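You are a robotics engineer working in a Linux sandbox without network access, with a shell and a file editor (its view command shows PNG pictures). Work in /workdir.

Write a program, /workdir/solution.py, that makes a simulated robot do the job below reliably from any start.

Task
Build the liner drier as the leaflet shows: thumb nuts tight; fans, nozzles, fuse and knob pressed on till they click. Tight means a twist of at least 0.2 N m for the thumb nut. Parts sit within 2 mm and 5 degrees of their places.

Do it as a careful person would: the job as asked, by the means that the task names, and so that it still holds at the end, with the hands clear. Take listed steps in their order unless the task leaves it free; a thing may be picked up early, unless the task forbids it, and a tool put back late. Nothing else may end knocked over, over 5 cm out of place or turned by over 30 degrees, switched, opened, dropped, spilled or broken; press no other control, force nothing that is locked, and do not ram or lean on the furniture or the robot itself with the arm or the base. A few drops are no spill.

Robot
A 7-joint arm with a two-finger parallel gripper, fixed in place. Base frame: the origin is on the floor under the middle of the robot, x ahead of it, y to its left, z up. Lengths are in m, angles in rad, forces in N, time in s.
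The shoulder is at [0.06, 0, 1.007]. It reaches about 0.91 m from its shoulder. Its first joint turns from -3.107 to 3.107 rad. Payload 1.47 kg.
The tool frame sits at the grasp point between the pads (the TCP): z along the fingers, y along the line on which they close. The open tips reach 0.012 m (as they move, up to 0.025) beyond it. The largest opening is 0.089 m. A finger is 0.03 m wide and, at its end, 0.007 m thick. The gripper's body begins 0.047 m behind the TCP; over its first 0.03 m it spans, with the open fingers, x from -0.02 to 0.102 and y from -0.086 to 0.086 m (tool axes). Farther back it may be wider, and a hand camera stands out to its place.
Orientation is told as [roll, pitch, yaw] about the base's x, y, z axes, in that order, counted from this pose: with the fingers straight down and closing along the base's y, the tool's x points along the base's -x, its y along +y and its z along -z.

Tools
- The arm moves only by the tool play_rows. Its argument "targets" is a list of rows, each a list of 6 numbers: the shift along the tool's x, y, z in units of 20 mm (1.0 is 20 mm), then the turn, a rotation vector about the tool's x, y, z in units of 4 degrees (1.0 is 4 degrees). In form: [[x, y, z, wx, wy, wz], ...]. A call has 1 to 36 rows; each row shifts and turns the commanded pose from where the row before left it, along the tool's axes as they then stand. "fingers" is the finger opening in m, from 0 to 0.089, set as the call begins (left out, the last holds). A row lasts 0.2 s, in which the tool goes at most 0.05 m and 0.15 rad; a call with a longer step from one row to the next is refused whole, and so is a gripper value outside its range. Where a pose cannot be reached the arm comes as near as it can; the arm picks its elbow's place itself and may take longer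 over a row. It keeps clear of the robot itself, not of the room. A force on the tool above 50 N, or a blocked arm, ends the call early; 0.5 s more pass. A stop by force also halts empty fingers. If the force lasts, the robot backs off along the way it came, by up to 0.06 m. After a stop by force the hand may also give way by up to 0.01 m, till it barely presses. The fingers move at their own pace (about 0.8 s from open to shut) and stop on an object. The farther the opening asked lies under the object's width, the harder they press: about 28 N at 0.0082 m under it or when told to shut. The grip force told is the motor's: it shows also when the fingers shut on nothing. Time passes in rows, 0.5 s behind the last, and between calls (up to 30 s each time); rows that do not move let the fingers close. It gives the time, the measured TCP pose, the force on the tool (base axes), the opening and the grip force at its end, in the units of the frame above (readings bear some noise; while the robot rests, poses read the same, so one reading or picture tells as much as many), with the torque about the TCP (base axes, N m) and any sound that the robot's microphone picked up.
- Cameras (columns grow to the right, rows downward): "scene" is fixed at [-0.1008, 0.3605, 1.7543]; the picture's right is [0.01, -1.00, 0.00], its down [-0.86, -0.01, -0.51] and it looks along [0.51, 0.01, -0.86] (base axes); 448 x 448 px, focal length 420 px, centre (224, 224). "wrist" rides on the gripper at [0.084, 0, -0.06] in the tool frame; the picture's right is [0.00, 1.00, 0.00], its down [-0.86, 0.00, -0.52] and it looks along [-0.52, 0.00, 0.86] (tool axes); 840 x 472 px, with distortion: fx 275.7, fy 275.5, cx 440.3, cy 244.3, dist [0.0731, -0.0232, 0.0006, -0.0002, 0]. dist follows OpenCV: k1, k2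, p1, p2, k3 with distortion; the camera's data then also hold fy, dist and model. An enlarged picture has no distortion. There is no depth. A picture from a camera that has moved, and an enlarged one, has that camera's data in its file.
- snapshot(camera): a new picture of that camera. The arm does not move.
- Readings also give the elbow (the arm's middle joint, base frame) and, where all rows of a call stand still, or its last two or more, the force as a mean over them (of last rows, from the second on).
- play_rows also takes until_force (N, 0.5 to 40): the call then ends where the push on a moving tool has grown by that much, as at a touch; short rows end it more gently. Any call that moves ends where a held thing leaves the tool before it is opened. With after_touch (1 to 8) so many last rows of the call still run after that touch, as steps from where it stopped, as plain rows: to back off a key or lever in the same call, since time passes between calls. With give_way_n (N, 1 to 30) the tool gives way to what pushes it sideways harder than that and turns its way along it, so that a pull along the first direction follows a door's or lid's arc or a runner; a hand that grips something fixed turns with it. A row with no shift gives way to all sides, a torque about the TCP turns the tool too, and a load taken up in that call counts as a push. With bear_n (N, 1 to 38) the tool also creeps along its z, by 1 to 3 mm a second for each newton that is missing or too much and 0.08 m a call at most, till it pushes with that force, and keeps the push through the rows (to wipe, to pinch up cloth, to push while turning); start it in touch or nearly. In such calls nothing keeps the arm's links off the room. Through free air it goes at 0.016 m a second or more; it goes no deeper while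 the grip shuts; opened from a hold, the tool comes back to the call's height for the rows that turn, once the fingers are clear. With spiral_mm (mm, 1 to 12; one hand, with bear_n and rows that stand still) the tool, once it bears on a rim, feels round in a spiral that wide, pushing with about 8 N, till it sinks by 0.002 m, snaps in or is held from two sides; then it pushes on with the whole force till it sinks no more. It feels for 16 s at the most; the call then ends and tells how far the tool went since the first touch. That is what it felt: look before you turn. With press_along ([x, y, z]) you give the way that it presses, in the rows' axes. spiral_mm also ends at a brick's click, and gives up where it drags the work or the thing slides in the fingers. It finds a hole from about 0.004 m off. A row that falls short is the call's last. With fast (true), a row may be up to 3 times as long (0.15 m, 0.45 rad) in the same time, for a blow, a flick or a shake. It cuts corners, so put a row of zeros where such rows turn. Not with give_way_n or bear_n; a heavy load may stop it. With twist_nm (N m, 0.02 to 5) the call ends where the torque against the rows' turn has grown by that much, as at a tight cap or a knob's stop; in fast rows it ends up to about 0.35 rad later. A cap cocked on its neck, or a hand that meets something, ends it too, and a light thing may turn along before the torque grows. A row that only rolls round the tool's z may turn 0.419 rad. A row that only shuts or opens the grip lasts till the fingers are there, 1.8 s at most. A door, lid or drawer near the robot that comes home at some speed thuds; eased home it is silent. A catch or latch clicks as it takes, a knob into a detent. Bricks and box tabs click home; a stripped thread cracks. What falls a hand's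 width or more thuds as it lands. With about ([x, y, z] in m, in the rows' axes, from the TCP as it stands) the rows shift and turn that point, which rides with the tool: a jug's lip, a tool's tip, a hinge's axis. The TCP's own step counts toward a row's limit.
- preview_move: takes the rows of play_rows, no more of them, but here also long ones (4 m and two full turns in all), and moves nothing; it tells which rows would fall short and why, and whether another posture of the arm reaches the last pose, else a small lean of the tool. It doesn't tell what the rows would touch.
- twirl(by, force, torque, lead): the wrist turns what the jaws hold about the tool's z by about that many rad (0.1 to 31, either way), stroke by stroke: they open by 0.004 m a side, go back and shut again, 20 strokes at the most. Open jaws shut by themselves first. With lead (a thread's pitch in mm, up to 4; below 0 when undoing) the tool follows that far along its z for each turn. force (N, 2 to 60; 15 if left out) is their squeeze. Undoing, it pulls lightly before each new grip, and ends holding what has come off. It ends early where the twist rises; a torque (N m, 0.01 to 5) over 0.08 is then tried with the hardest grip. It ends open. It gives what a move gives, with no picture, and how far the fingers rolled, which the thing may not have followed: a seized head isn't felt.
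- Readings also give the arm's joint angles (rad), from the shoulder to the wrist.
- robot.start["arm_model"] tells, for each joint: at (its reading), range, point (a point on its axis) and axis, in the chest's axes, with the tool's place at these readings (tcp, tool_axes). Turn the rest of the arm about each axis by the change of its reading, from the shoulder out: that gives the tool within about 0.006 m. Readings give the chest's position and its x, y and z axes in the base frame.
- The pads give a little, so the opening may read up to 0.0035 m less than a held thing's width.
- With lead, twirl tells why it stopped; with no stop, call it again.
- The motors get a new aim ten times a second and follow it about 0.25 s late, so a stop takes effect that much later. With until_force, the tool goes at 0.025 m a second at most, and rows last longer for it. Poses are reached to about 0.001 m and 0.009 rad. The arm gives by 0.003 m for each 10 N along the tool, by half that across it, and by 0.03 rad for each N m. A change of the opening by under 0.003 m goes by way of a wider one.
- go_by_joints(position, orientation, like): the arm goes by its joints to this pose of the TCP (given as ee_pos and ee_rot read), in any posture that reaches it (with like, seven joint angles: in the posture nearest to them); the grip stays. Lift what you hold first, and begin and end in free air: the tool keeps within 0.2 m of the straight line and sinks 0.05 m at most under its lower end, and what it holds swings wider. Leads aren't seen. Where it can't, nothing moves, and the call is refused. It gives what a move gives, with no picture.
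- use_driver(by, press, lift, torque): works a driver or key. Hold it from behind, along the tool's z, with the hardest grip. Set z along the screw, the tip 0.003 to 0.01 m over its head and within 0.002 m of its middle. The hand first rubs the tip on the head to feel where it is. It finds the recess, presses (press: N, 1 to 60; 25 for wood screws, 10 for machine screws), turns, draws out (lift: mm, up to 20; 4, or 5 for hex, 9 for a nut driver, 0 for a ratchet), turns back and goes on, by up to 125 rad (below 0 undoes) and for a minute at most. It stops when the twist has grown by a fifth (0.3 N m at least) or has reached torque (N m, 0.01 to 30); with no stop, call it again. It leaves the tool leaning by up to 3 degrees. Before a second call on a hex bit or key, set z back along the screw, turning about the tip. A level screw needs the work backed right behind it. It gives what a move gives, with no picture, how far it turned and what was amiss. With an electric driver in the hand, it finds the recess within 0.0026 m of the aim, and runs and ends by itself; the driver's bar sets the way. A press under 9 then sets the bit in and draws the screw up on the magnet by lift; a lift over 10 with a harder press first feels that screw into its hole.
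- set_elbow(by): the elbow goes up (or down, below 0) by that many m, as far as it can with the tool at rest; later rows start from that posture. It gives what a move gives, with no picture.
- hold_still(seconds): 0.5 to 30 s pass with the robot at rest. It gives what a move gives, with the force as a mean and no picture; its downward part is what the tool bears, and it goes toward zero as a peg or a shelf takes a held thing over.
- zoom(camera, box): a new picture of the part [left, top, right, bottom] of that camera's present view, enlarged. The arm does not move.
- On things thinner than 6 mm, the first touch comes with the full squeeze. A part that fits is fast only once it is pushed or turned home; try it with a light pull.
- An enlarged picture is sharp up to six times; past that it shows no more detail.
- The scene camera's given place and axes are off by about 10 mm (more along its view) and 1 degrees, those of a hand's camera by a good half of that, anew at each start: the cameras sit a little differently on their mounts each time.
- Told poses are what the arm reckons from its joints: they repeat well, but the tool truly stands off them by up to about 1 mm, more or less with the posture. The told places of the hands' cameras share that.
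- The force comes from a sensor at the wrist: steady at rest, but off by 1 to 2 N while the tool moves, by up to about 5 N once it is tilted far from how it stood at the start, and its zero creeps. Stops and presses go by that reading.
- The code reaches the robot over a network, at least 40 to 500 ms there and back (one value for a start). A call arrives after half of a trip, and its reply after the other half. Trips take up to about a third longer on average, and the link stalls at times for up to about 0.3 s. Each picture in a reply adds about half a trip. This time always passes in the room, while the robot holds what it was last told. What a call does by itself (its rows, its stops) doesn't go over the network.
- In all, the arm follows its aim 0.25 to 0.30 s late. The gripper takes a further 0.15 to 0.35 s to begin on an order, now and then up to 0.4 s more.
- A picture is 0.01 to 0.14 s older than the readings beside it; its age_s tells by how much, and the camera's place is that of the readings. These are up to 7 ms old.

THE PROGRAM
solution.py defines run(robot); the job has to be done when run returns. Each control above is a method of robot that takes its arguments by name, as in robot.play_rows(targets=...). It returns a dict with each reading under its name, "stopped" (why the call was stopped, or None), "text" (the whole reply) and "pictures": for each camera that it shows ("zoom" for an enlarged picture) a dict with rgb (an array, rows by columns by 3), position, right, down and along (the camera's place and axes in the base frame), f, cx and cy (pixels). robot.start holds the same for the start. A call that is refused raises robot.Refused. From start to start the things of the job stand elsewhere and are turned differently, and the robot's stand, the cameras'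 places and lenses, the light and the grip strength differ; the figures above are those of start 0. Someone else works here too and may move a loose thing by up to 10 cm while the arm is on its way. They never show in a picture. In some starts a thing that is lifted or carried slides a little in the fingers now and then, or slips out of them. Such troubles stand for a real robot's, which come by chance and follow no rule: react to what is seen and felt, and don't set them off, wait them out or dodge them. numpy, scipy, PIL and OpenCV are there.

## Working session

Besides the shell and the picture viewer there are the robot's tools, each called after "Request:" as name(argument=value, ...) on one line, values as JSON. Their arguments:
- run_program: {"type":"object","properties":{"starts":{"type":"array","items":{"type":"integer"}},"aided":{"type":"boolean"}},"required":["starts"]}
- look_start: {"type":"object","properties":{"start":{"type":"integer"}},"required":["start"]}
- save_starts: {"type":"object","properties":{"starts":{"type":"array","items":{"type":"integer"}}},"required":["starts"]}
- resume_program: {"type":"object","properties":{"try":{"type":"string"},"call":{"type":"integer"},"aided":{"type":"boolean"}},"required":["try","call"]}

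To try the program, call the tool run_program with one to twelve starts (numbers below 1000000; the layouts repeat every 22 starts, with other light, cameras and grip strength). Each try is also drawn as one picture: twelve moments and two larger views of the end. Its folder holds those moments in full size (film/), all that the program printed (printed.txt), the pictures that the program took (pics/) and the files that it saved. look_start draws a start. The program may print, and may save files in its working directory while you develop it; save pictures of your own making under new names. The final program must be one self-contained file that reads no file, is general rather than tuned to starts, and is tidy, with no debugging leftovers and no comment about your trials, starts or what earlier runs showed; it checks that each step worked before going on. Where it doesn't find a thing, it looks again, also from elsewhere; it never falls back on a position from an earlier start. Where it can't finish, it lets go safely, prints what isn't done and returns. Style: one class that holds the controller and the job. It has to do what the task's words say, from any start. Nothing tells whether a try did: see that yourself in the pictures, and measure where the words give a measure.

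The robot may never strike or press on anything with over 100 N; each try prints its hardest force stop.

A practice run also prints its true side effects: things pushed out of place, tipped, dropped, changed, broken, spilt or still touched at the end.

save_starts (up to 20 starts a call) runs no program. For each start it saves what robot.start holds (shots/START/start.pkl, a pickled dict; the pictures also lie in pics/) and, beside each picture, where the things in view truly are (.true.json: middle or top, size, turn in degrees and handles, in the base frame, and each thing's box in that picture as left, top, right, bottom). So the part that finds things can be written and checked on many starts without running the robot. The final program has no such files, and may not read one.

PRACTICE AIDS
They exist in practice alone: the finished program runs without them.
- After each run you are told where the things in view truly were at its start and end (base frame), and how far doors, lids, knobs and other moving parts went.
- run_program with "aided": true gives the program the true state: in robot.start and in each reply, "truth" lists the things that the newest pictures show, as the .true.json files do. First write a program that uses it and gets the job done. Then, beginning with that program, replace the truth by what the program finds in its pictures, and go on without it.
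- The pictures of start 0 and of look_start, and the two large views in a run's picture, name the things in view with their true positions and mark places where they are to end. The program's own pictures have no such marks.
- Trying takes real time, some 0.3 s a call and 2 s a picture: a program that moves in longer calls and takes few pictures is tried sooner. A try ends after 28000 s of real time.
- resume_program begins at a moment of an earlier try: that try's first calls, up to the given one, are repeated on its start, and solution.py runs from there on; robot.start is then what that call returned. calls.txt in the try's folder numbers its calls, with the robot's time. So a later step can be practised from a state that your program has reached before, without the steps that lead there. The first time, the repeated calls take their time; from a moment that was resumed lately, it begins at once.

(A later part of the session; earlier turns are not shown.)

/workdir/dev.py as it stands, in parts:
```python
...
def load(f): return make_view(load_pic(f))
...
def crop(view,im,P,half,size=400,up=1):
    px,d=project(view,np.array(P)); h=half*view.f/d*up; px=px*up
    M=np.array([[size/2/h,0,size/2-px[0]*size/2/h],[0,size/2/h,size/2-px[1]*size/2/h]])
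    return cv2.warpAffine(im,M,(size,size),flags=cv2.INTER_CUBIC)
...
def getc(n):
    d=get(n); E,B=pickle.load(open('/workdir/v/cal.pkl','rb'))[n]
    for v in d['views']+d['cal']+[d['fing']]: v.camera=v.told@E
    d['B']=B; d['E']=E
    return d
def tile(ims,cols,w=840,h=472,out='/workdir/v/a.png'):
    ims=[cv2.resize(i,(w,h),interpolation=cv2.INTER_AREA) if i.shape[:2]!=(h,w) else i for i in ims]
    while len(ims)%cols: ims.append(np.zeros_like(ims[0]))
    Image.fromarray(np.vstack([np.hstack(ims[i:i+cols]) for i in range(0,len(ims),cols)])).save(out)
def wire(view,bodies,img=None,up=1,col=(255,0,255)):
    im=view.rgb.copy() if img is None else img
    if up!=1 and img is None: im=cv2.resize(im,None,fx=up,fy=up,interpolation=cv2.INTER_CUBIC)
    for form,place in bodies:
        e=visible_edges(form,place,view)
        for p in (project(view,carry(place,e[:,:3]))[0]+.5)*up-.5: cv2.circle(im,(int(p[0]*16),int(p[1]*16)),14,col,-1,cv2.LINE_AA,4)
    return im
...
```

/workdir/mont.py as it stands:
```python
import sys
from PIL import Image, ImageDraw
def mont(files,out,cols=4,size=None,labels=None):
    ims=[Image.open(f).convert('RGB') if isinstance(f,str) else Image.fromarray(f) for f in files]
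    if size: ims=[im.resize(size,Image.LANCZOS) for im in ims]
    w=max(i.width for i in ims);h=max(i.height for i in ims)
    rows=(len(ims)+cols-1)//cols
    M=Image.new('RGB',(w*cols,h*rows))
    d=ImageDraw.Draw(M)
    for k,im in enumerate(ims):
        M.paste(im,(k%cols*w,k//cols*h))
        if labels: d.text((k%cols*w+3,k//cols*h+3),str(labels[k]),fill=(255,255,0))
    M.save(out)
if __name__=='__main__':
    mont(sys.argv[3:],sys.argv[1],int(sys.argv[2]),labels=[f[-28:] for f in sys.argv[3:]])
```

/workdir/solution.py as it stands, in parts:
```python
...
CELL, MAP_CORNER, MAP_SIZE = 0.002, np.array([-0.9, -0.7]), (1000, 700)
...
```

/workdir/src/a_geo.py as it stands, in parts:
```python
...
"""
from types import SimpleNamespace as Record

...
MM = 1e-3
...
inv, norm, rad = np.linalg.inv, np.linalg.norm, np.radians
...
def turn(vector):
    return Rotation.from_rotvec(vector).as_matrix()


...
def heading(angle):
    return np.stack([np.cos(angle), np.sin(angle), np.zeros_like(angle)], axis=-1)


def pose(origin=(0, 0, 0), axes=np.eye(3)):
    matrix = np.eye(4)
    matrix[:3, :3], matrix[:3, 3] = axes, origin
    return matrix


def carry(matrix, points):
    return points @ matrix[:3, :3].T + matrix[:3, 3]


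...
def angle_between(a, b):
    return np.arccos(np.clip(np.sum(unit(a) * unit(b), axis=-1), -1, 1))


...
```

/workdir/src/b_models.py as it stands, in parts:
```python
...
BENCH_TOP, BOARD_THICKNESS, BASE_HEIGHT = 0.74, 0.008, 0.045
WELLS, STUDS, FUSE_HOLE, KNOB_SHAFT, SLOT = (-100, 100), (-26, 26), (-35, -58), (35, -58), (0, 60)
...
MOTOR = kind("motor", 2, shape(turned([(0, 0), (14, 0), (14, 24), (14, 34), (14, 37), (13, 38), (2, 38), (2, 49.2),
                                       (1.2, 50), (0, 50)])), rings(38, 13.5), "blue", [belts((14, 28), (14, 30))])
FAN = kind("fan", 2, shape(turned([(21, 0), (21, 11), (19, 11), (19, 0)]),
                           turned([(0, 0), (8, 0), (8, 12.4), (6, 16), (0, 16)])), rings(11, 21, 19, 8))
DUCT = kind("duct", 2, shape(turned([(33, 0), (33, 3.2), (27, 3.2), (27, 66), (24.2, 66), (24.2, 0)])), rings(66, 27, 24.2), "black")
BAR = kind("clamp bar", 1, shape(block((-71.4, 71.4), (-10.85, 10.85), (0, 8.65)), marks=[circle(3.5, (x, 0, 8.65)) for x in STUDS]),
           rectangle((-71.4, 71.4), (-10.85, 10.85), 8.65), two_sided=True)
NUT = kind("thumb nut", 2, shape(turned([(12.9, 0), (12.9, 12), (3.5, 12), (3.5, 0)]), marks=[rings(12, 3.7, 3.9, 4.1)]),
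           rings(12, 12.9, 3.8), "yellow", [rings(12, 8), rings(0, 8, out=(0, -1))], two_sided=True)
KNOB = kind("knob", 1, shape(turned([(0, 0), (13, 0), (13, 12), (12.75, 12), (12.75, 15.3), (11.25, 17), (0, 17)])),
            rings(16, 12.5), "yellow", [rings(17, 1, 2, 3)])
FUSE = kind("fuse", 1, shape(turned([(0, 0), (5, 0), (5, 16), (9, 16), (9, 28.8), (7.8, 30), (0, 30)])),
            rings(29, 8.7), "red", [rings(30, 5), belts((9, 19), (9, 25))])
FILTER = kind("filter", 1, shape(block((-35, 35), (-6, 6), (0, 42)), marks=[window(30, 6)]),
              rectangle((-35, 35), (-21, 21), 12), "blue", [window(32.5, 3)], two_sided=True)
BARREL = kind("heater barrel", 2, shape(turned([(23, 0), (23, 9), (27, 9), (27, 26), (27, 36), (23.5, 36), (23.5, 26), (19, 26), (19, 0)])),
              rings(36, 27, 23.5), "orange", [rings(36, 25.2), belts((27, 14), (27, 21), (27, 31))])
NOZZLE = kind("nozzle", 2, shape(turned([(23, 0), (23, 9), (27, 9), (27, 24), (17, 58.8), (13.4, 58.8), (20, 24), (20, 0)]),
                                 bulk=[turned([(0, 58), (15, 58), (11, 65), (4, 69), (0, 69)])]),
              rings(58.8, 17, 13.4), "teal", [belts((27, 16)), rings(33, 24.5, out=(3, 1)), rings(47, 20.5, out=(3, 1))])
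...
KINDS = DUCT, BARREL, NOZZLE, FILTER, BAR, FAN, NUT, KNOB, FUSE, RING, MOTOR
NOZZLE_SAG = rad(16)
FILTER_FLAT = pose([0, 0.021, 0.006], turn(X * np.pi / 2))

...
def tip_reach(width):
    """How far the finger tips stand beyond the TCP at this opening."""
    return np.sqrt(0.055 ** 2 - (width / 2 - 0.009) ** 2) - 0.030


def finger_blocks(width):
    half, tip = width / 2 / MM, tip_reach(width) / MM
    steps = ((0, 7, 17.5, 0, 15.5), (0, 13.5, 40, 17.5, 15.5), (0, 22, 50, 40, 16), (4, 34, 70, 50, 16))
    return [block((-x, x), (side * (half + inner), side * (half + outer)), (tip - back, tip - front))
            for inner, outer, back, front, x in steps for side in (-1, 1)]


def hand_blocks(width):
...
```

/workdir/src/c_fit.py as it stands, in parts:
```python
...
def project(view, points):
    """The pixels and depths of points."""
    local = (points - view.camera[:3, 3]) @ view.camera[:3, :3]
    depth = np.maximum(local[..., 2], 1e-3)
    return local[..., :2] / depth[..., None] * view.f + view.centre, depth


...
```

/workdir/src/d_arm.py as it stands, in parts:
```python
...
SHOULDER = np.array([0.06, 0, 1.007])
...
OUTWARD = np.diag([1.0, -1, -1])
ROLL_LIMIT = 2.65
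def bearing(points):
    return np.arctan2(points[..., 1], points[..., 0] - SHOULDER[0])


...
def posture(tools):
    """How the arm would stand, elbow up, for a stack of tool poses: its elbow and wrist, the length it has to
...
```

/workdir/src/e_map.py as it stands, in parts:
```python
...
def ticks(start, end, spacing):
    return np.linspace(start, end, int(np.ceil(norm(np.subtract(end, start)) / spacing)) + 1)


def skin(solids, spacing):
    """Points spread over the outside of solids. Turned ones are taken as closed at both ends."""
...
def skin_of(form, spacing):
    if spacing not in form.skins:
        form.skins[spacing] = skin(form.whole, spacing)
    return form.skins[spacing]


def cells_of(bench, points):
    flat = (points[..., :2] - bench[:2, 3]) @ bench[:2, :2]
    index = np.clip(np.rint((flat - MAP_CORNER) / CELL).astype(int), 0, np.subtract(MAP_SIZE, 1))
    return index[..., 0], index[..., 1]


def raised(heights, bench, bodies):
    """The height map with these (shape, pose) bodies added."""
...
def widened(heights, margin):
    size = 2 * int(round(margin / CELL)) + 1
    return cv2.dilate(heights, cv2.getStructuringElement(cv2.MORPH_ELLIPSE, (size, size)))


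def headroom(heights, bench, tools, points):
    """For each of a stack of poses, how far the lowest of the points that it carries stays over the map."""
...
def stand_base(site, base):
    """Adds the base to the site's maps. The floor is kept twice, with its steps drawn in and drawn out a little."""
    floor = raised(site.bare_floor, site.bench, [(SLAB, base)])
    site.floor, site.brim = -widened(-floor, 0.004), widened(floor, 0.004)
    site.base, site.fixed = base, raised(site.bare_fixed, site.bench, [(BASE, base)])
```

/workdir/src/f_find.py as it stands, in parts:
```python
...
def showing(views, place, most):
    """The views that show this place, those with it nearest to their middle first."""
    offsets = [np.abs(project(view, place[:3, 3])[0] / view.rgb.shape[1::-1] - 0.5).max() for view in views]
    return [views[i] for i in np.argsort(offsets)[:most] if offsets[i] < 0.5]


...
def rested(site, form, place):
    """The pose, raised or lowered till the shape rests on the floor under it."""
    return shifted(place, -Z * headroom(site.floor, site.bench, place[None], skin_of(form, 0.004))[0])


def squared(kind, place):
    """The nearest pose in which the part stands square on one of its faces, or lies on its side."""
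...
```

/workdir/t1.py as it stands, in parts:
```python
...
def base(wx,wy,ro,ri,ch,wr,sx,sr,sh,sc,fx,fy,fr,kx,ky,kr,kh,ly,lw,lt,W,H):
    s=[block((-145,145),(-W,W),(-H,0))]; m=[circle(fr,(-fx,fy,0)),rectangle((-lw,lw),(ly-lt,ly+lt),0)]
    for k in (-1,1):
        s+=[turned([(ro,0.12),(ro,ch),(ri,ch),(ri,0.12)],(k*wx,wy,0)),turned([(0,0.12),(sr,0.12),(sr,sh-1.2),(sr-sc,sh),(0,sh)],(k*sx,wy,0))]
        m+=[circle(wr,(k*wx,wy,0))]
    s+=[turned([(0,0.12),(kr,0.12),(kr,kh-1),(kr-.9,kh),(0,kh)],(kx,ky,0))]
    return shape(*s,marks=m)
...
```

```bash
cd /workdir && cat src/g_job.py dev.py t15.py
```

```text
class Builder:
    def __init__(self, robot):
        self.robot = robot
        self.note(robot.start)
        self.lens = robot.start["pictures"]["wrist"]
        self.mount = inv(self.tool) @ make_view(self.lens).told
        self.correction = np.eye(4)
        self.opening = self.width

    def note(self, reply):
        self.reply = reply
        self.tool = pose(reply["ee_pos"], Rotation.from_euler("xyz", reply["ee_rot"]).as_matrix() @ DOWN)
        self.width, self.joints = reply["grip_width"], np.array(reply["joint angles"])
        return reply

    def play(self, path, **options):
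        rows, last = [], self.tool
        for target in path:
            step, last = inv(last) @ target, target
            rows.append(np.r_[step[:3, 3] / 0.02, turn_of(step) / rad(4)].tolist())
        return self.note(self.robot.play_rows(targets=rows, **options))

    def sweep(self, goal):
        start, change = arm_terms(self.tool), arm_terms(goal) - arm_terms(self.tool)
        length = norm([change[0] * max(start[1], start[1] + change[1]), change[1], change[2]])
        count = int(max(length / 0.04, (abs(change[0] + change[5]) + norm(change[3:5])) / 0.13)) + 1
        path = [tool_from(start + change * (i + 1) / count) for i in range(count)]
        for i in range(0, count, 36):
            self.play(path[i:i + 36])
        if abs(self.joints[2]) > 0.5:
            self.by_joints(goal)
        p=posture(goal[None]); e=inv(goal)@self.tool
        if norm(e[:3,3])>0.003: print('go',arm_terms(goal).round(2),'err',(norm(e[:3,3])*1000).round(1),self.joints.round(2),np.round(np.r_[p.twist,p.bend,p.roll,p.spare],2))

    def by_joints(self, goal):
        angles = Rotation.from_matrix(goal[:3, :3] @ DOWN).as_euler("xyz")
        self.note(self.robot.go_by_joints(position=goal[:3, 3].tolist(), orientation=angles.tolist(),
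                                          like=np.array(elbow_up_joints(goal)).tolist()))

    def look(self, points):
        """An enlarged picture from the hand camera that takes in the points."""
        lens, local = self.lens, carry(inv(self.tool @ self.mount @ self.correction), points)
        flat = np.clip(local[:, :2] / np.maximum(local[:, 2:], 0.01), -1.5, 1.5)
        square = np.sum(flat ** 2, axis=1, keepdims=True)
        pixels = flat * (1 + lens["dist"][0] * square + lens["dist"][1] * square ** 2) * lens["f"] + [lens["cx"], lens["cy"]]
        size = np.array(lens["rgb"].shape[1::-1])
        low, high = np.clip(pixels.min(axis=0), 0, size), np.clip(pixels.max(axis=0), 0, size)
        half = size / 2 * max(np.max((high - low) / size), 1 / 6)
        middle = np.clip((low + high) / 2, half, size - half)
        box = np.rint(np.r_[middle - half, middle + half]).astype(int).tolist()
        picture = self.robot.zoom(camera="wrist", box=box)["pictures"]["zoom"]
        view = make_view(picture, [(shape(*finger_blocks(self.width)), self.tool)])
        view.camera, view.tool, view.width = view.told @ self.correction, self.tool, self.width
        return view

    def viewpoints(self, target, distances, slants):
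        """Tool poses that the arm reaches and that show the target, with the direction of the sight line."""
        leans = [(x, -y) for y in (-0.3, 0, 0.2, 0.4, 0.6, 0.8) for x in (-0.3, 0, 0.3)]
        axes = np.array([tool_from([bearing(target), 1, 0, *lean, roll])[:3, :3]
                         for lean in leans for roll in np.linspace(-2.4, 2.4, 17)])
        tools, sights = [], []
        for distance in distances:
            for slant in slants:
                sight = axes @ [-np.sin(slant), 0, np.cos(slant)]
                stack = np.tile(np.eye(4), (len(axes), 1, 1))
                stack[:, :3, :3], stack[:, :3, 3] = axes, target - distance * sight - axes @ self.mount[:3, 3]
                tools, sights = tools + [stack], sights + [sight]
        tools, sights = np.vstack(tools), np.vstack(sights)
        arm = posture(tools)
        good = (arm.spare > 0.015) & (arm.span > 0.27) & (arm.roll < ROLL_LIMIT) & (arm.twist < 0.9) & (arm.bend > 0.3)
        good &= norm(tools[:, :2, 3] - SHOULDER[:2], axis=1) > 0.24
        good[good] = headroom(self.wide, self.bench, tools[good], skin(finger_blocks(0.089) + hand_blocks(0.089), 0.02)) > 0.03
        return tools[good], sights[good]

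    def effort(self, tools):
        return 0.5 * Rotation.from_matrix(self.tool[:3, :3].T @ tools[:, :3, :3]).magnitude() + angle_between(tools[:, :3, 2], -Z)

    def scan(self):
        views = []
        stations = np.linspace(-0.43, 0.6, 9)
        if carry(inv(self.bench), self.tool[:3, 3])[0] > 0:
            stations = stations[::-1]
        for station in stations:
            target = carry(self.bench, X * station)
            tools, sights = self.viewpoints(target, (0.4,), (0.1, 0.22))
            cost = 2 * angle_between(sights, -Z) - 3 * np.abs(tools[:, :3, 1] @ self.bench[:3, 1]) + 0.3 * self.effort(tools)
            self.sweep(tools[cost.argmin()])
            views.append(self.look(carry(self.bench, np.array([[station + x, y, 0] for x, y in ((-0.15, 0), (0.15, 0), (0, -0.27), (0, 0.27))]))))
        return views

    def gather(self):
        self.bench, score = find_bench(make_view(self.robot.start["pictures"]["scene"]))
        self.wide = np.full(MAP_SIZE, 0.86, np.float32)
        v = np.arange(MAP_SIZE[1]) * CELL + MAP_CORNER[1]
        self.wide = np.maximum(self.wide, np.clip(0.74 + (v - 0.17) * 2.5, 0, 1.1)[None].astype(np.float32))
        t=arm_terms(self.tool); home=tool_from([t[0],0.42,1.08,0,0,np.clip(t[5],-1.5,1.5)])
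        self.by_joints(home)
        views = self.scan()
        b = self.robot.start["truth"][0]
        base = pose([*b["centre"][:2], 0.785], turn(Z * rad(b["yaw"])))
        cal = []
        for roll, lean, slant in ((2.2, 0, .4), (0.8, 0.45, .45), (-0.8, 0, .4), (-2.2, 0.3, .4)):
            tools, sights = self.viewpoints(base[:3, 3], (0.25,), (slant,))
            terms = np.array([arm_terms(t) for t in tools])
            self.sweep(tools[(np.abs(terms[:, 5] - roll) + 2 * norm(terms[:, 3:5] - [0, -lean], axis=1)).argmin()])
            cal.append(self.look(carry(base, np.array([[x, y, 0] for x in (-0.125, 0.125) for y in (-0.06, 0.06)]))))
        self.play([self.tool] * 5, fingers=0.03)
        fing = self.look(carry(self.tool, skin(finger_blocks(0.03)[:4], 0.01)))
        import pickle
        pickle.dump(dict(views=views, cal=cal, fing=fing, bench=self.bench, base=base, mount=self.mount, truth=self.robot.start["truth"], start=self.robot.start), open("data.pkl", "wb"))


def run(robot):
    Builder(robot).gather()
import glob,json,sys,os,pickle,time
from PIL import Image
_src=sorted(glob.glob('/workdir/src/*.py'))
for _f in _src: exec(compile(open(_f).read(),_f,'exec'),globals())
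from mont import mont
np.set_printoptions(precision=4,suppress=True,linewidth=170)
def load_pic(f):
    d=json.load(open(f.replace('.png','.json'))); d['rgb']=np.array(Image.open(f).convert('RGB')); return d
def load(f): return make_view(load_pic(f))
def draw(view,bodies,spread=0.25,img=None,up=1,screens=()):
    im=view.rgb.copy() if img is None else img
    if up!=1: im=cv2.resize(im,None,fx=up,fy=up,interpolation=cv2.INTER_CUBIC)
    for form,place in bodies:
        e=visible_edges(form,place,view,screens)
        if len(e)<1: continue
        pts,off,ac,w=match_edges(view,place,e,spread*MM)
        px=(project(view,pts)[0]+.5)*up-.5
        for p,k in zip(px,w): cv2.circle(im,(int(p[0]*16),int(p[1]*16)),16,(0,255,0) if k>.4 else (255,0,255),-1,cv2.LINE_AA,4)
    return im
def crop(view,im,P,half,size=400,up=1):
    px,d=project(view,np.array(P)); h=half*view.f/d*up; px=px*up
    M=np.array([[size/2/h,0,size/2-px[0]*size/2/h],[0,size/2/h,size/2-px[1]*size/2/h]])
    return cv2.warpAffine(im,M,(size,size),flags=cv2.INTER_CUBIC)
def fit_dims(make,dims,free,groups,spreads=(1,.5,.3,.2,.15),hold=(0.02,)*3+(1,)*3):
    """groups: list of [pose, views]; alternates with a joint solve on dims (mm)."""
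    dims=dict(dims)
    for sp in spreads:
      for it in range(3):
        form=make(**dims); n=len(free); N=n+6*len(groups); H=np.zeros((N,N)); g=np.zeros(N)
        H[:n,:n]=np.eye(n)/1.0**2
        forms=[make(**{**dims,k:dims[k]+1e-4}) for k in free]
        for gi,G in enumerate(groups):
            s=slice(n+6*gi,n+6*gi+6); H[s,s]+=np.diag(1/np.square(hold))
            for v in G[1]:
                eye=carry(inv(G[0]),v.camera[:3,3])
                al=lambda f:np.vstack([f.edges]+[outline(x,eye) for x in f.solids if x.profile is not None])
                E=al(form); ok=inside(v,project(v,carry(G[0],E[:,:3]))[0])&~hidden(carry(G[0],E[:,:3]+.15*MM*E[:,6:]),v.camera[:3,3],[(form,G[0])]+v.screens)
                if ok.sum()<5: continue
                pts,off,ac,w=match_edges(v,G[0],E[ok],sp*MM)
                J=np.zeros((len(pts),N)); J[:,s]=np.c_[ac,np.cross(pts-G[0][:3,3],ac)]
                for k,f in enumerate(forms):
                    E2=al(f)
                    if len(E2)==len(E): J[:,k]=np.sum(((E2[ok,:3]-E[ok,:3])/1e-4)@G[0][:3,:3].T*ac,1)
                W=J.T*w/(2*sp*MM)**2; H+=W@J; g+=W@off
        d=np.linalg.solve(H,g)
        for k,name in enumerate(free): dims[name]+=d[k]
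        for gi,G in enumerate(groups): G[0]=nudged(G[0],d[n+6*gi:n+6*gi+6])
    sd=np.sqrt(np.diag(np.linalg.inv(H))[:n])
    print({k:(round(float(dims[k]),2),round(float(s),2)) for k,s in zip(free,sd)})
    return dims
import types
class _U(pickle.Unpickler):
    def find_class(s,m,n):
        return super().find_class(m,n)
def datasets():
    D={}
    for f in sorted(glob.glob('/workdir/runs/0*_start*/data.pkl')):
        D[int(f.split('_start')[1].split('/')[0])]=f
    return dict(sorted(D.items()))
def get(n): return pickle.load(open(datasets()[n],'rb'))
def getc(n):
    d=get(n); E,B=pickle.load(open('/workdir/v/cal.pkl','rb'))[n]
    for v in d['views']+d['cal']+[d['fing']]: v.camera=v.told@E
    d['B']=B; d['E']=E
    return d
def tile(ims,cols,w=840,h=472,out='/workdir/v/a.png'):
    ims=[cv2.resize(i,(w,h),interpolation=cv2.INTER_AREA) if i.shape[:2]!=(h,w) else i for i in ims]
    while len(ims)%cols: ims.append(np.zeros_like(ims[0]))
    Image.fromarray(np.vstack([np.hstack(ims[i:i+cols]) for i in range(0,len(ims),cols)])).save(out)
def wire(view,bodies,img=None,up=1,col=(255,0,255)):
    im=view.rgb.copy() if img is None else img
    if up!=1 and img is None: im=cv2.resize(im,None,fx=up,fy=up,interpolation=cv2.INTER_CUBIC)
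    for form,place in bodies:
        e=visible_edges(form,place,view)
        for p in (project(view,carry(place,e[:,:3]))[0]+.5)*up-.5: cv2.circle(im,(int(p[0]*16),int(p[1]*16)),14,col,-1,cv2.LINE_AA,4)
    return im
if os.path.exists('/workdir/v/a.png') and 'runs' not in os.getcwd(): os.remove('/workdir/v/a.png')
TN={'fan motor':MOTOR,'fan':FAN,'air duct':DUCT,'clamp bar':BAR,'thumb nut':NUT,'timer knob':KNOB,'fuse carrier':FUSE,'air filter':FILTER,'heater barrel':BARREL,'nozzle':NOZZLE}
def truths(T): return [(TN[t['name']],t) for t in T if t['name'] in TN]
from dev import *
FR=pickle.load(open('v/frames.pkl','rb'))
for n in map(int,sys.argv[1:]):
    d=getc(n); V=d['views']; cast=np.median([cast_of(w.rgb) for w in V],0)
    for v in V: v.cast=cast
    tr=truths(d['truth']); t0=time.time()
    site=survey_site(V,d['bench']); stand_base(site,d['B']); t1=time.time()
    P=find_parts(site,V,{k.name:k.count for k in KINDS},[],(-0.5,0.7),(-0.22,0.28))
    out=[]
    for k in KINDS:
        o=[]
        for p in P:
            if p.kind is k:
                c=carry(p.pose,k.form.middle); e,tt=min([(norm(c-t['centre'])*1000,t['tilt']) for kk,t in tr if kk is k],default=(-1,0))
                ti=np.degrees(angle_between(p.pose[:3,2],Z))
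                o.append('%.2f'%p.share+(' c%.1f'%p.colour if p.colour<.75 else '')+(' e%d'%e if e>3 else '')+(' %d°/%d'%(ti,tt) if abs(ti-tt)>4 else ''))
        out.append(k.name[:3]+':'+','.join(o)+(' MISSING' if len(o)<k.count else ''))
    print(n,'t%.0f+%.0f'%(t1-t0,time.time()-t1),'b',((site.bench-FR[n])[:2,3]*1000).round(0),[(carry(inv(site.bench),p[:3,3])[:2]*1000).round(0).tolist() for f,p in site.tall],*out)
    pickle.dump((site.bench,site.bare_floor,site.bare_fixed,[(p.kind.name,p.pose,p.share) for p in P]),open('v/parts%d.pkl'%n,'wb'))
```

View /workdir/start0/pics/000_scene.png

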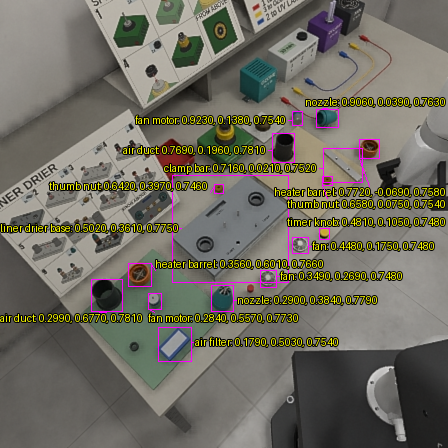

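```bash
cd /workdir && ls -R start0 | head; ls v | head -50; ls runs; cat shots/9/pics/000_scene.true.json 2>/dev/null | head -c 2500; ls shots/9 shots/9/pics
```

```text
start0:
pics

start0/pics:
000_scene.json
000_scene.png
000_wrist.json
000_wrist.png
F9.pkl
G.pkl
a.png
b.png
bench.pkl
boards.pkl
cal.pkl
frames.pkl
o1.txt
o2.txt
parts0.pkl
parts1.pkl
parts10.pkl
parts11.pkl
parts15.pkl
parts16.pkl
parts19.pkl
parts2.pkl
parts3.pkl
parts4.pkl
parts5.pkl
parts6.pkl
parts7.pkl
parts8.pkl
002_start1
003_start9
004_start9
005_start9
006_start9
007_start9
008_start9
009_start0
009_start8
010_start0
010_start1
010_start2
010_start7
011_start10
011_start11
011_start15
011_start16
011_start19
011_start3
011_start4
011_start5
011_start6
{"time_s": 0.0, "things": [{"name": "liner drier base", "centre": [0.364, 0.378, 0.775], "size": [0.29, 0.16, 0.071], "yaw": -44.0, "tilt": 0, "foot_top_z": [0.74, 0.811], "box": [155, 191, 302, 293]}, {"name": "fan motor", "centre": [-0.03, 0.491, 0.765], "size": [0.028, 0.028, 0.05], "yaw": 10.0, "tilt": 0, "foot_top_z": [0.74, 0.79], "box": [46, 214, 62, 234]}, {"name": "air duct", "centre": [0.251, 0.623, 0.781], "size": [0.066, 0.066, 0.066], "yaw": -15.0, "tilt": 0, "foot_top_z": [0.748, 0.814], "box": [158, 157, 184, 192]}, {"name": "heater barrel", "centre": [0.007, 0.584, 0.766], "size": [0.054, 0.054, 0.036], "yaw": -57.0, "tilt": 0, "foot_top_z": [0.748, 0.784], "box": [61, 185, 85, 208]}, {"name": "fan motor", "centre": [0.558, 0.149, 0.773], "size": [0.028, 0.028, 0.05], "yaw": -74.0, "tilt": 0, "foot_top_z": [0.748, 0.798], "box": [335, 292, 352, 315]}, {"name": "air duct", "centre": [0.581, 0.247, 0.781], "size": [0.066, 0.066, 0.066], "yaw": 40.0, "tilt": 0, "foot_top_z": [0.748, 0.814], "box": [322, 242, 356, 284]}, {"name": "heater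 barrel", "centre": [0.494, 0.45, 0.758], "size": [0.054, 0.054, 0.036], "yaw": -163.0, "tilt": 0, "foot_top_z": [0.74, 0.776], "box": [265, 201, 289, 225]}, {"name": "clamp bar", "centre": [0.324, 0.144, 0.744], "size": [0.143, 0.022, 0.009], "yaw": -64.0, "tilt": 0, "foot_top_z": [0.74, 0.749], "box": [201, 301, 252, 358]}, {"name": "air filter", "centre": [0.073, 0.525, 0.754], "size": [0.07, 0.012, 0.042], "yaw": -41.0, "tilt": 90, "foot_top_z": [0.748, 0.76], "box": [84, 202, 117, 224]}, {"name": "fan", "centre": [0.269, 0.295, 0.748], "size": [0.042, 0.042, 0.016], "yaw": 156.0, "tilt": 0, "foot_top_z": [0.74, 0.756], "box": [179, 265, 199, 283]}, {"name": "nozzle", "centre": [0.144, 0.717, 0.782], "size": [0.054, 0.054, 0.069], "yaw": -19.0, "tilt": 0, "foot_top_z": [0.748, 0.817], "box": [119, 145, 139, 173]}, {"name": "thumb nut", "centre": [0.014, 0.432, 0.746], "size": [0.027, 0.027, 0.012], "yaw": -90.0, "tilt": 0, "foot_top_z": [0.74, 0.752], "box": [66, 238, 79, 249]}, {"name": "fan", "centre": [0.14, 0.329, 0.748], "size": [0.042, 0.042, 0.016], "yaw": 56.0, "tilt": 0, "foot_top_z": [0.74, 0.756], "box": [118, 261, 139, 278]}, {"name": "nozzle", "centre": [0.515, 0.023, 0.782], "size": [0.054, 0.054, 0.069], "yaw": 7.0, "tilt": 0, "foot_top_z": [0.748, 0.817], "box": [327, 341, 360, 380]}, {"name": "thumb nut", "centre": [0.57, 0.069, 0.754], "size": [0.027, 0.027, 0.012], "yaw": 39.0, "tilt": 0, shots/9:
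pics
start.pkl

shots/9/pics:
000_scene.json
000_scene.png
000_scene.true.json
000_wrist.json
000_wrist.png
000_wrist.true.json
```

```bash
cd /workdir && python3 - <<'E'
import re
s=open('src/b_models.py').read()
s=s.replace('''NOZZLE_SAG = rad(16)
''','''NOZZLE_SAG = rad(16)
''')
open('src/b_models.py','w').write(s)
E
mv src/g_job.py old_job.py
cat > src/g_plan.py <<'E'
# ---------------------------------------------------------------- planning grips and paths

# Where the fingers may close on each kind (mm): the width there, the band's lower and upper end, half its
# breadth, and the closing line's turn about the part's z.
BANDS = {"motor": [(28, 0, 37, 0, 0)], "fan": [(42, 0, 11, 0, 0)], "duct": [(54, 30, 66, 0, 0)],
         "clamp bar": [(21.7, 0, 8.65, 4, 0)], "thumb nut": [(26, 0, 12, 0, 0)], "knob": [(26, 0, 12, 0, 0)],
         "fuse": [(18, 16, 29, 0, 0)], "filter": [(12, 24, 42, 4, 0), (70, 12, 42, 4.5, np.pi / 2)],
         "heater barrel": [(54, 9, 36, 0, 0)], "nozzle": [(54, 9, 24, 0, 0)]}
FINGER_GAP, HOVER, CAMERA = 0.005, 0.05, np.array([0.084, 0, -0.06])


@lru_cache(maxsize=None)
def hand_points(width):
    """Points on the finger tips, the rest of the fingers and the hand, as they shut on this width."""
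    opened = finger_blocks(width + 2 * FINGER_GAP)
    return skin(opened[:2] + finger_blocks(width)[:2], 0.006), skin(opened[2:], 0.008), skin(hand_blocks(width + 2 * FINGER_GAP), 0.014)


@lru_cache(maxsize=None)
def grips_of(name):
    """The ways to hold a part, the straightest first: for each band and pitch, tool poses in the part's frame and their costs."""
    form, grips = next(kind.form for kind in KINDS if kind.name == name), []
    for (width, low, high, breadth, way), pitch in product(BANDS[name], rad(sorted(range(-125, 126, 5), key=abs))):
        width, frame = width * MM, turn(Z * way)
        axes = frame @ turn(Y * pitch) @ OUTWARD
        band = np.array([(x, 0, z) for x in (-breadth, 0, breadth) for z in np.arange(low + 0.25, high, 0.5)]) * MM @ frame.T
        step = 1.5 if high - low < 16 else 3
        tips = np.array([(x, 0, z) for x in (np.arange(-15, 16, 3) if pitch else [0]) for z in np.arange(low + 1.5 - 3, high + 6, step)]) * MM @ frame.T
        across, _, depth = ((band - tips[:, None]) @ axes * [1, 1, -1]).transpose(2, 0, 1) / MM
        touch = np.clip(depth / 3, 0, 1) * np.clip((15 - np.abs(across)) / 3, 0, 1) * (depth < 32)
        extent = touch.sum(axis=1) / 6
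        costs = 2 * (1 - np.minimum(extent / min(high - low, 18), 1)) ** 2 + 0.3 * (np.sum(touch * across, axis=1) / (6 * extent + 1e-9) / 15) ** 2
        origins = tips - axes[:, 2] * tip_reach(width)
        points = (skin_of(form, 0.003) - origins[:, None]) @ axes
        clear = extent >= 3.5
        for solid in hand_blocks(width):
            clear &= ~np.all((points > solid.low - 0.007) & (points < solid.high + 0.007), axis=2).any(axis=1)
        if clear.any():
            grips.append(Record(pitch=pitch, width=width, costs=costs[clear] + 1.5 * abs(pitch),
                                poses=np.array([pose(origin, axes) for origin in origins[clear]])))
    return grips


def alike(kind, place):
    """All the poses in which the part would lie just the same."""
    if kind.round:
        place = place @ pose(axes=turn(Z * np.arctan2(place[2, 1], place[2, 0])))
    spins = [pose(axes=turn(Z * angle)) for angle in rad(np.arange(0, 360, 10 if kind.round else 180))]
    flips = [np.eye(4), pose(Z * kind.form.high[2], OUTWARD)][:1 + kind.two_sided]
    return np.array([place @ flip @ spin for flip in flips for spin in spins])


def obstacles(site, bodies):
    """The height map of the site with these bodies on it, widened by four margins."""
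    heights = raised(site.fixed, site.bench, bodies)
    snug, near = widened(heights, 0.002), widened(heights, 0.006)
    roomy = widened(near, 0.008)
    return Record(bench=site.bench, bare=heights, snug=snug, near=near, roomy=roomy, wide=widened(widened(roomy, 0.016), 0.016))


def arm_strain(maps, tools):
    """How awkward each of the tool poses is for the arm; infinite where it can't be taken."""
    arm = posture(tools)
    links = np.stack([arm.elbow + (arm.wrist - arm.elbow) * share for share in (0, 0.3, 0.6, 0.8, 1)], axis=1)
    able = (links[..., 2] - maps.wide[cells_of(maps.bench, links)]).min(axis=1) > 0.06
    able &= (arm.spare > 0.004) & (arm.span > 0.25) & (arm.roll < ROLL_LIMIT) & (arm.twist < 1.3) & (arm.bend > 0.15)
    able &= norm(tools[:, :2, 3] - SHOULDER[:2], axis=1) > 0.2
    cost = 0.02 * arm.roll ** 2 + 0.3 * arm.twist ** 2 + np.maximum(0.5 - arm.bend, 0) + 15 * np.maximum(0.03 - arm.spare, 0)
    return np.where(able, cost, np.inf)


def strain(maps, tools, width):
    """What it costs to bring the hand to each of the tool poses and take it away again; infinite where it can't be done."""
    tips, fingers, hand = hand_points(width)
    sight = ticks(CAMERA - Z * HOVER, Z * 0.015, 0.008)[:-3]

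    def over(heights, points, least, penalty=np.inf, back=0.0):
        return lambda stack: np.where(headroom(heights, maps.bench, stack, points - Z * back) > least, 0, penalty)

    lean = angle_between(tools[:, :3, 2], -Z)
    cost = np.where(lean < rad(66), 0.5 * lean + lean ** 2, np.inf)
    for test in (over(maps.snug, tips, 0.0013), lambda stack: arm_strain(maps, stack), over(maps.near, hand, 0.005),
                 over(maps.snug, fingers, 0.003), over(maps.snug, tips, 0.0013, back=0.02), over(maps.near, hand, 0.005, back=HOVER),
                 lambda stack: 0.3 * (arm_strain(maps, pose(Z * HOVER) @ stack) + arm_strain(maps, stack @ pose(-Z * HOVER))),
                 over(maps.near, tips, 0.0013, 0.3), over(maps.near, fingers, 0.003, 0.3), over(maps.roomy, hand, 0.012, 0.4),
                 over(maps.bare, sight, 0, 0.4)):
        left = np.isfinite(cost)
        if left.any():
            cost[left] += test(tools[left])
    return cost


def best_transfer(maps, kind, place, goals, steepest):
    """The cheapest way to take a part from its place to one of the goal poses, or None."""
    starts, best = alike(kind, place), Record(cost=np.inf)
    for grip in grips_of(kind.name):
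        poses, costs, chosen = grip.poses, grip.costs, []
        for ends in (starts, goals) if abs(grip.pitch) <= steepest + 1e-6 else ():
            keep = costs < best.cost
            poses, costs, chosen = poses[keep], costs[keep], [indices[keep] for indices in chosen]
            if keep.any():
                table = strain(maps, (ends[:, None] @ poses).reshape(-1, 4, 4), grip.width).reshape(len(ends), -1)
                costs, chosen = costs + table.min(axis=0), chosen + [table.argmin(axis=0)]
        if len(chosen) == 2 and costs.min() < best.cost:
            i = costs.argmin()
            best = Record(cost=costs[i], grip=poses[i], width=grip.width, pitch=grip.pitch, start=starts[chosen[0][i]], goal=goals[chosen[1][i]])
    return best if np.isfinite(best.cost) else None


def free_spots(site, maps, count):
    """Points on level stretches of the bench with room round them, well within the arm's reach."""
    x, y = np.meshgrid(*[corner + np.arange(size) * CELL for corner, size in zip(MAP_CORNER, MAP_SIZE)], indexing="ij")
    points = carry(site.bench, np.dstack([x, y, site.bare_floor - site.bench[2, 3]]))
    level = widened(site.bare_floor, 0.036) + widened(-site.bare_floor, 0.036) < 0.001
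    room = ndimage.distance_transform_edt(maps.bare < site.bare_floor + 0.002) * CELL
    radius = norm(points[..., :2] - SHOULDER[:2], axis=-1)
    score = np.where(level & (points[..., 2] > BENCH_TOP - 0.01) & (y < 0.15) & (room > 0.04), np.minimum(room, 0.11), -1) - 0.5 * np.maximum(np.abs(radius - 0.5) - 0.1, 0)
    spots = []
    while len(spots) < count and score.max() > 0:
        spots.append(points[np.unravel_index(score.argmax(), score.shape)])
        score[norm(points - spots[-1], axis=-1) < 0.08] = -1
    return spots


def choose_transfer(site, maps, kind, place, seat):
    """The next move for a part on its way to its seat: straight there where it can be held nearly upright, else
    to a free spot where it is stood up, else to one where it lies better."""
    plan = best_transfer(maps, kind, place, alike(kind, seat), 0 if kind is NUT else rad(30))
    if plan:
        return Record(**vars(plan), final=True)
    spots, yaws = free_spots(site, maps, 3), [turn(Z * yaw) for yaw in rad(np.arange(0, 360, 15))]
    lying = squared(kind, place)[:3, :3]
    for axes, steepest in ((np.eye(3), rad(70)), (lying, np.pi)):
        goals = [rested(site, kind.form, pose(spot - yaw @ axes @ kind.form.middle, yaw @ axes)) for spot in spots for yaw in yaws]
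        if axes is lying:
            goals = [goal for goal in goals if goal[:3, 2] @ heading(bearing(goal[:3, 3])) < -0.8]
        plan = best_transfer(maps, kind, place, np.array(goals), steepest) if goals else None
        if plan:
            return Record(**vars(plan), final=False)
    return None
E
sed -i 's/^from types import SimpleNamespace as Record/from functools import lru_cache\nfrom itertools import product\nfrom types import SimpleNamespace as Record/' src/a_geo.py
cat > t20.py <<'E'
from dev import *
KN={k.name:k for k in KINDS}
SEATS=[(MOTOR,(x,0,-17.7)) for x in WELLS]+[(FAN,(x,0,21.5)) for x in WELLS]+[(DUCT,(x,0,0)) for x in WELLS]+[(BAR,(0,0,3.2))]+[(NUT,(x,0,11.85)) for x in STUDS]+[(KNOB,(*KNOB_SHAFT,0.5)),(FUSE,(*FUSE_HOLE,-16)),(FILTER,(*SLOT,-17.7))]+[(BARREL,(x,0,57)) for x in WELLS]+[(NOZZLE,(x,0,84)) for x in WELLS]
def mk(n):
    bench,bf,bx,P=pickle.load(open('v/parts%d.pkl'%n,'rb')); E,B=pickle.load(open('/workdir/v/cal.pkl','rb'))[n]
    site=Record(bench=bench,bare_floor=bf,bare_fixed=bx); stand_base(site,B)
    return site,[Record(kind=KN[k],pose=p) for k,p,s in P]
if __name__=='__main__':
  for n in map(int,sys.argv[1:]):
    site,parts=mk(n); out=[]; T=time.time(); done=[]
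    for kind,at in SEATS:
        seat=site.base@pose(np.array(at)*MM)
        part=min([p for p in parts if p.kind is kind],key=lambda p:norm(p.pose[:3,3]-seat[:3,3]))
        parts=[p for p in parts if p is not part]
        maps=obstacles(site,[(p.kind.form,p.pose) for p in parts]+done); o=kind.name[:3]
        place=part.pose
        for i in range(4):
            t=time.time(); plan=choose_transfer(site,maps,kind,place,seat); t=time.time()-t
            if plan is None: o+=' NONE(r%.2f t%d)'%(norm((place[:3,3]-SHOULDER)[:2]),np.degrees(angle_between(place[:3,2],Z))); break
            le=[np.degrees(angle_between((p@plan.grip)[:3,2],-Z)) for p in (plan.start,plan.goal)]
            o+=':%.1f'%plan.cost+('/p%d(%d,%d)'%(np.degrees(plan.pitch).round(),*le) if abs(plan.pitch)>0.01 else '')+(' %.0fs'%t if t>2 else '')
            if plan.final: break
            place=plan.goal
        done.append((kind.form,seat)); out.append(o)
    print(n,'%.0fs'%(time.time()-T),*out,flush=True)
E
export OMP_NUM_THREADS=1; (python3 t20.py 0 1 2 3 4 5 6 > v/o1.txt 2>&1 & python3 t20.py 7 8 10 11 15 16 19 > v/o2.txt 2>&1; wait); cat v/o1.txt v/o2.txt
```

```text
0 28s mot:0.7 4s mot NONE(r0.85 t90) fan:0.2 fan:0.2 duc:0.3/p-5(4,4) 5s duc:0.5/p-10(10,9) cla:0.7 thu:0.4 thu:0.1 kno:0.1 fus:0.1 fil:5.4/p-65(25,65) 4s:0.1 hea:0.0 2s hea:0.2/p-5(4,4) noz:0.4 4s noz NONE(r0.84 t103)
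1 5s mot:0.9/p5(3,5) mot NONE(r0.59 t86) fan:0.3 fan:0.3 duc:0.0 duc:0.0 cla:0.8 thu:0.8/p10(5,9):0.2 thu:0.2 kno:1.7/p-20(11,20) fus:0.4 fil:5.6/p-65(24,65):0.1 hea:0.0 hea:0.0 noz:0.4/p-5(5,4) noz:0.1
2 4s mot:0.7 mot:2.7/p10(11,10) fan:0.2 fan:0.2 duc:0.0 duc:0.0 cla:0.6 thu:0.1 thu:0.8/p-5(5,4):0.1 kno:1.5/p5(23,5) fus:0.2 fil:5.4/p-65(24,65):0.0 hea:0.1 hea:0.0 noz:0.1 noz:0.1
3 5s mot:2.3/p-15(15,14) mot:0.7 fan:0.2 fan:0.2 duc:0.0 duc:0.0 cla:0.7 thu:1.1 thu:0.1 kno:0.2 fus:0.1 fil:5.8/p-65(24,65):0.0 hea:0.0 hea:0.0 noz:0.1 noz:1.5/p-20(12,19)
4 6s mot:0.7 2s mot:1.6/p-5(4,4) fan:0.8/p-10(9,9) fan:0.1 duc:0.0 duc:0.0 cla:0.7 thu:0.3 thu:0.1 kno:0.2 fus:0.2 fil:5.4/p-65(24,65):0.0 hea:0.0 hea:0.0 noz:2.1/p-25(8,24) noz:0.1
5 5s mot:0.7 2s mot:2.1/p-15(15,14) fan:2.9/p-30(18,29) fan:0.1 duc:0.2/p-5(5,5) duc:0.0 cla:0.6 thu:0.5 thu:0.2 kno:0.1 fus:0.5/p-5(4,5) fil:5.4/p-65(24,65):0.0 hea:0.0 hea:0.0 noz:0.1 noz:0.1
6 6s mot:0.7 mot:0.7 fan:0.2 fan:0.5/p5(5,5) duc:0.0 duc:0.3/p-5(5,4) cla:0.6 thu:0.2 thu:1.3/p-10(10,9):0.1 kno:0.2 fus:0.2 fil:5.3/p-65(24,65):0.0 hea:0.1 hea:1.0/p15(2,15) noz:0.1 noz:0.5/p-5(5,4)
7 29s mot:1.0/p-5(5,5) 3s mot NONE(r0.74 t89) fan:0.2 fan:0.1 duc:0.0 6s duc:0.0 cla:0.7 3s thu:4.6/p-55(21,55):0.1 thu:3.9/p-40(0,39):0.1 kno:0.2 fus:0.2 fil:6.0/p-65(25,65) 3s:0.1 hea:0.0 2s hea:0.0 noz:1.7/p-20(20,20) 4s noz:1.6/p-20(20,20)
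8 5s mot:0.7 mot:1.2/p5(5,5) fan:0.2 fan:0.5 duc:0.0 duc:0.0 cla NONE(r0.79 t0) thu:1.7/p15(12,14):0.1 thu:0.2 kno:0.1 fus:0.1 fil NONE(r0.37 t89) hea:0.0 hea:0.0 noz:0.1 noz:2.2/p-20(20,20)
10 8s mot:1.0/p-5(5,5) mot:1.1/p-5(4,5) fan:0.1 fan:0.1 duc:0.0 duc:0.8/p-15(15,15) cla NONE(r0.73 t22) thu:0.2 thu:0.6 kno:0.5 fus:0.2 fil:2.4/p90(0,0):2.4/p90(0,0):2.4/p90(0,0):2.4/p90(0,0) hea:0.0 hea:0.0 noz:0.7/p-5(5,5) noz:4.9/p-55(39,55):0.1
11 6s mot:0.7 2s mot:0.7 fan:0.2 fan:0.2 duc:0.0 duc:0.0 cla NONE(r0.40 t4) thu NONE(r0.64 t45) thu:1.8/p-15(14,14):0.1 kno:0.2 fus:0.1 fil:5.5/p65(24,65):0.0 hea:0.0 hea:0.0 noz:1.0/p-15(6,15) noz:0.1
15 7s mot:0.7 mot:2.5/p-15(15,14) fan:0.2 fan:0.3/p5(7,5) duc:0.2/p-5(4,4) duc:0.6/p-10(9,9) cla NONE(r0.81 t0) thu:0.1 thu:0.1 kno:0.3 fus:0.2 fil:3.0/p85(5,4):2.4/p90(0,0):2.4/p90(0,0):2.4/p90(0,0) hea:0.0 hea:0.0 noz:0.1 noz:3.8/p-40(40,39):0.1
16 7s mot:0.7 mot:1.5/p-5(5,5) fan:0.6 fan:0.1 duc:0.0 duc:0.2/p-5(5,5) cla NONE(r0.79 t5) thu:1.8/p-15(15,14):0.1 thu:0.1 kno:0.2 fus:0.8/p-5(5,5) fil:5.4/p-65(24,65):0.0 hea:0.0 hea:0.4/p5(12,4) noz:0.4/p-5(5,5) noz:3.6/p-40(31,39):0.1
19 7s mot:0.7 mot:0.7 fan:0.2 fan:0.2 duc:0.0 duc:0.0 cla:0.6 thu:0.2 thu:0.9/p-10(9,9):0.1 kno:0.2 fus:1.1/p5(5,5) fil:5.4/p-65(24,65):0.0 hea:0.4/p5(8,5) hea:0.3 noz:0.1 noz NONE(r0.82 t106)
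```

```bash
cd /workdir && cat > t21.py <<'E'
from t20 import *
cases=[(0,MOTOR),(0,NOZZLE),(1,MOTOR),(7,MOTOR),(8,BAR),(8,FILTER),(10,BAR),(10,FILTER),(11,BAR),(11,NUT),(15,BAR),(15,FILTER),(16,BAR),(19,NOZZLE),(2,MOTOR),(7,NUT)]
ims=[]
for n,kind in cases:
    site,parts=mk(n); d=getc(n)
    c=[p for p in parts if p.kind is kind]; p=max(c,key=lambda p:angle_between(p.pose[:3,2],Z))
    m=carry(p.pose,kind.form.middle); v=showing(d['views'],pose(m),1)[0]
    im=wire(v,[(kind.form,p.pose)],up=2)
    a,b=[(project(v,q)[0]*2).astype(int) for q in (m,m-heading(bearing(m))*0.06)]
    cv2.arrowedLine(im,tuple(map(int,a)),tuple(map(int,b)),(255,255,0),1)
    im=crop(v,im,m,0.1,300,2); cv2.putText(im,'%d r%.2f'%(n,norm((m-SHOULDER)[:2])),(5,20),0,.7,(255,0,0),2); ims.append(im)
tile(ims,4,300,300)
E
python3 t21.py
```

```text
(no output)
```

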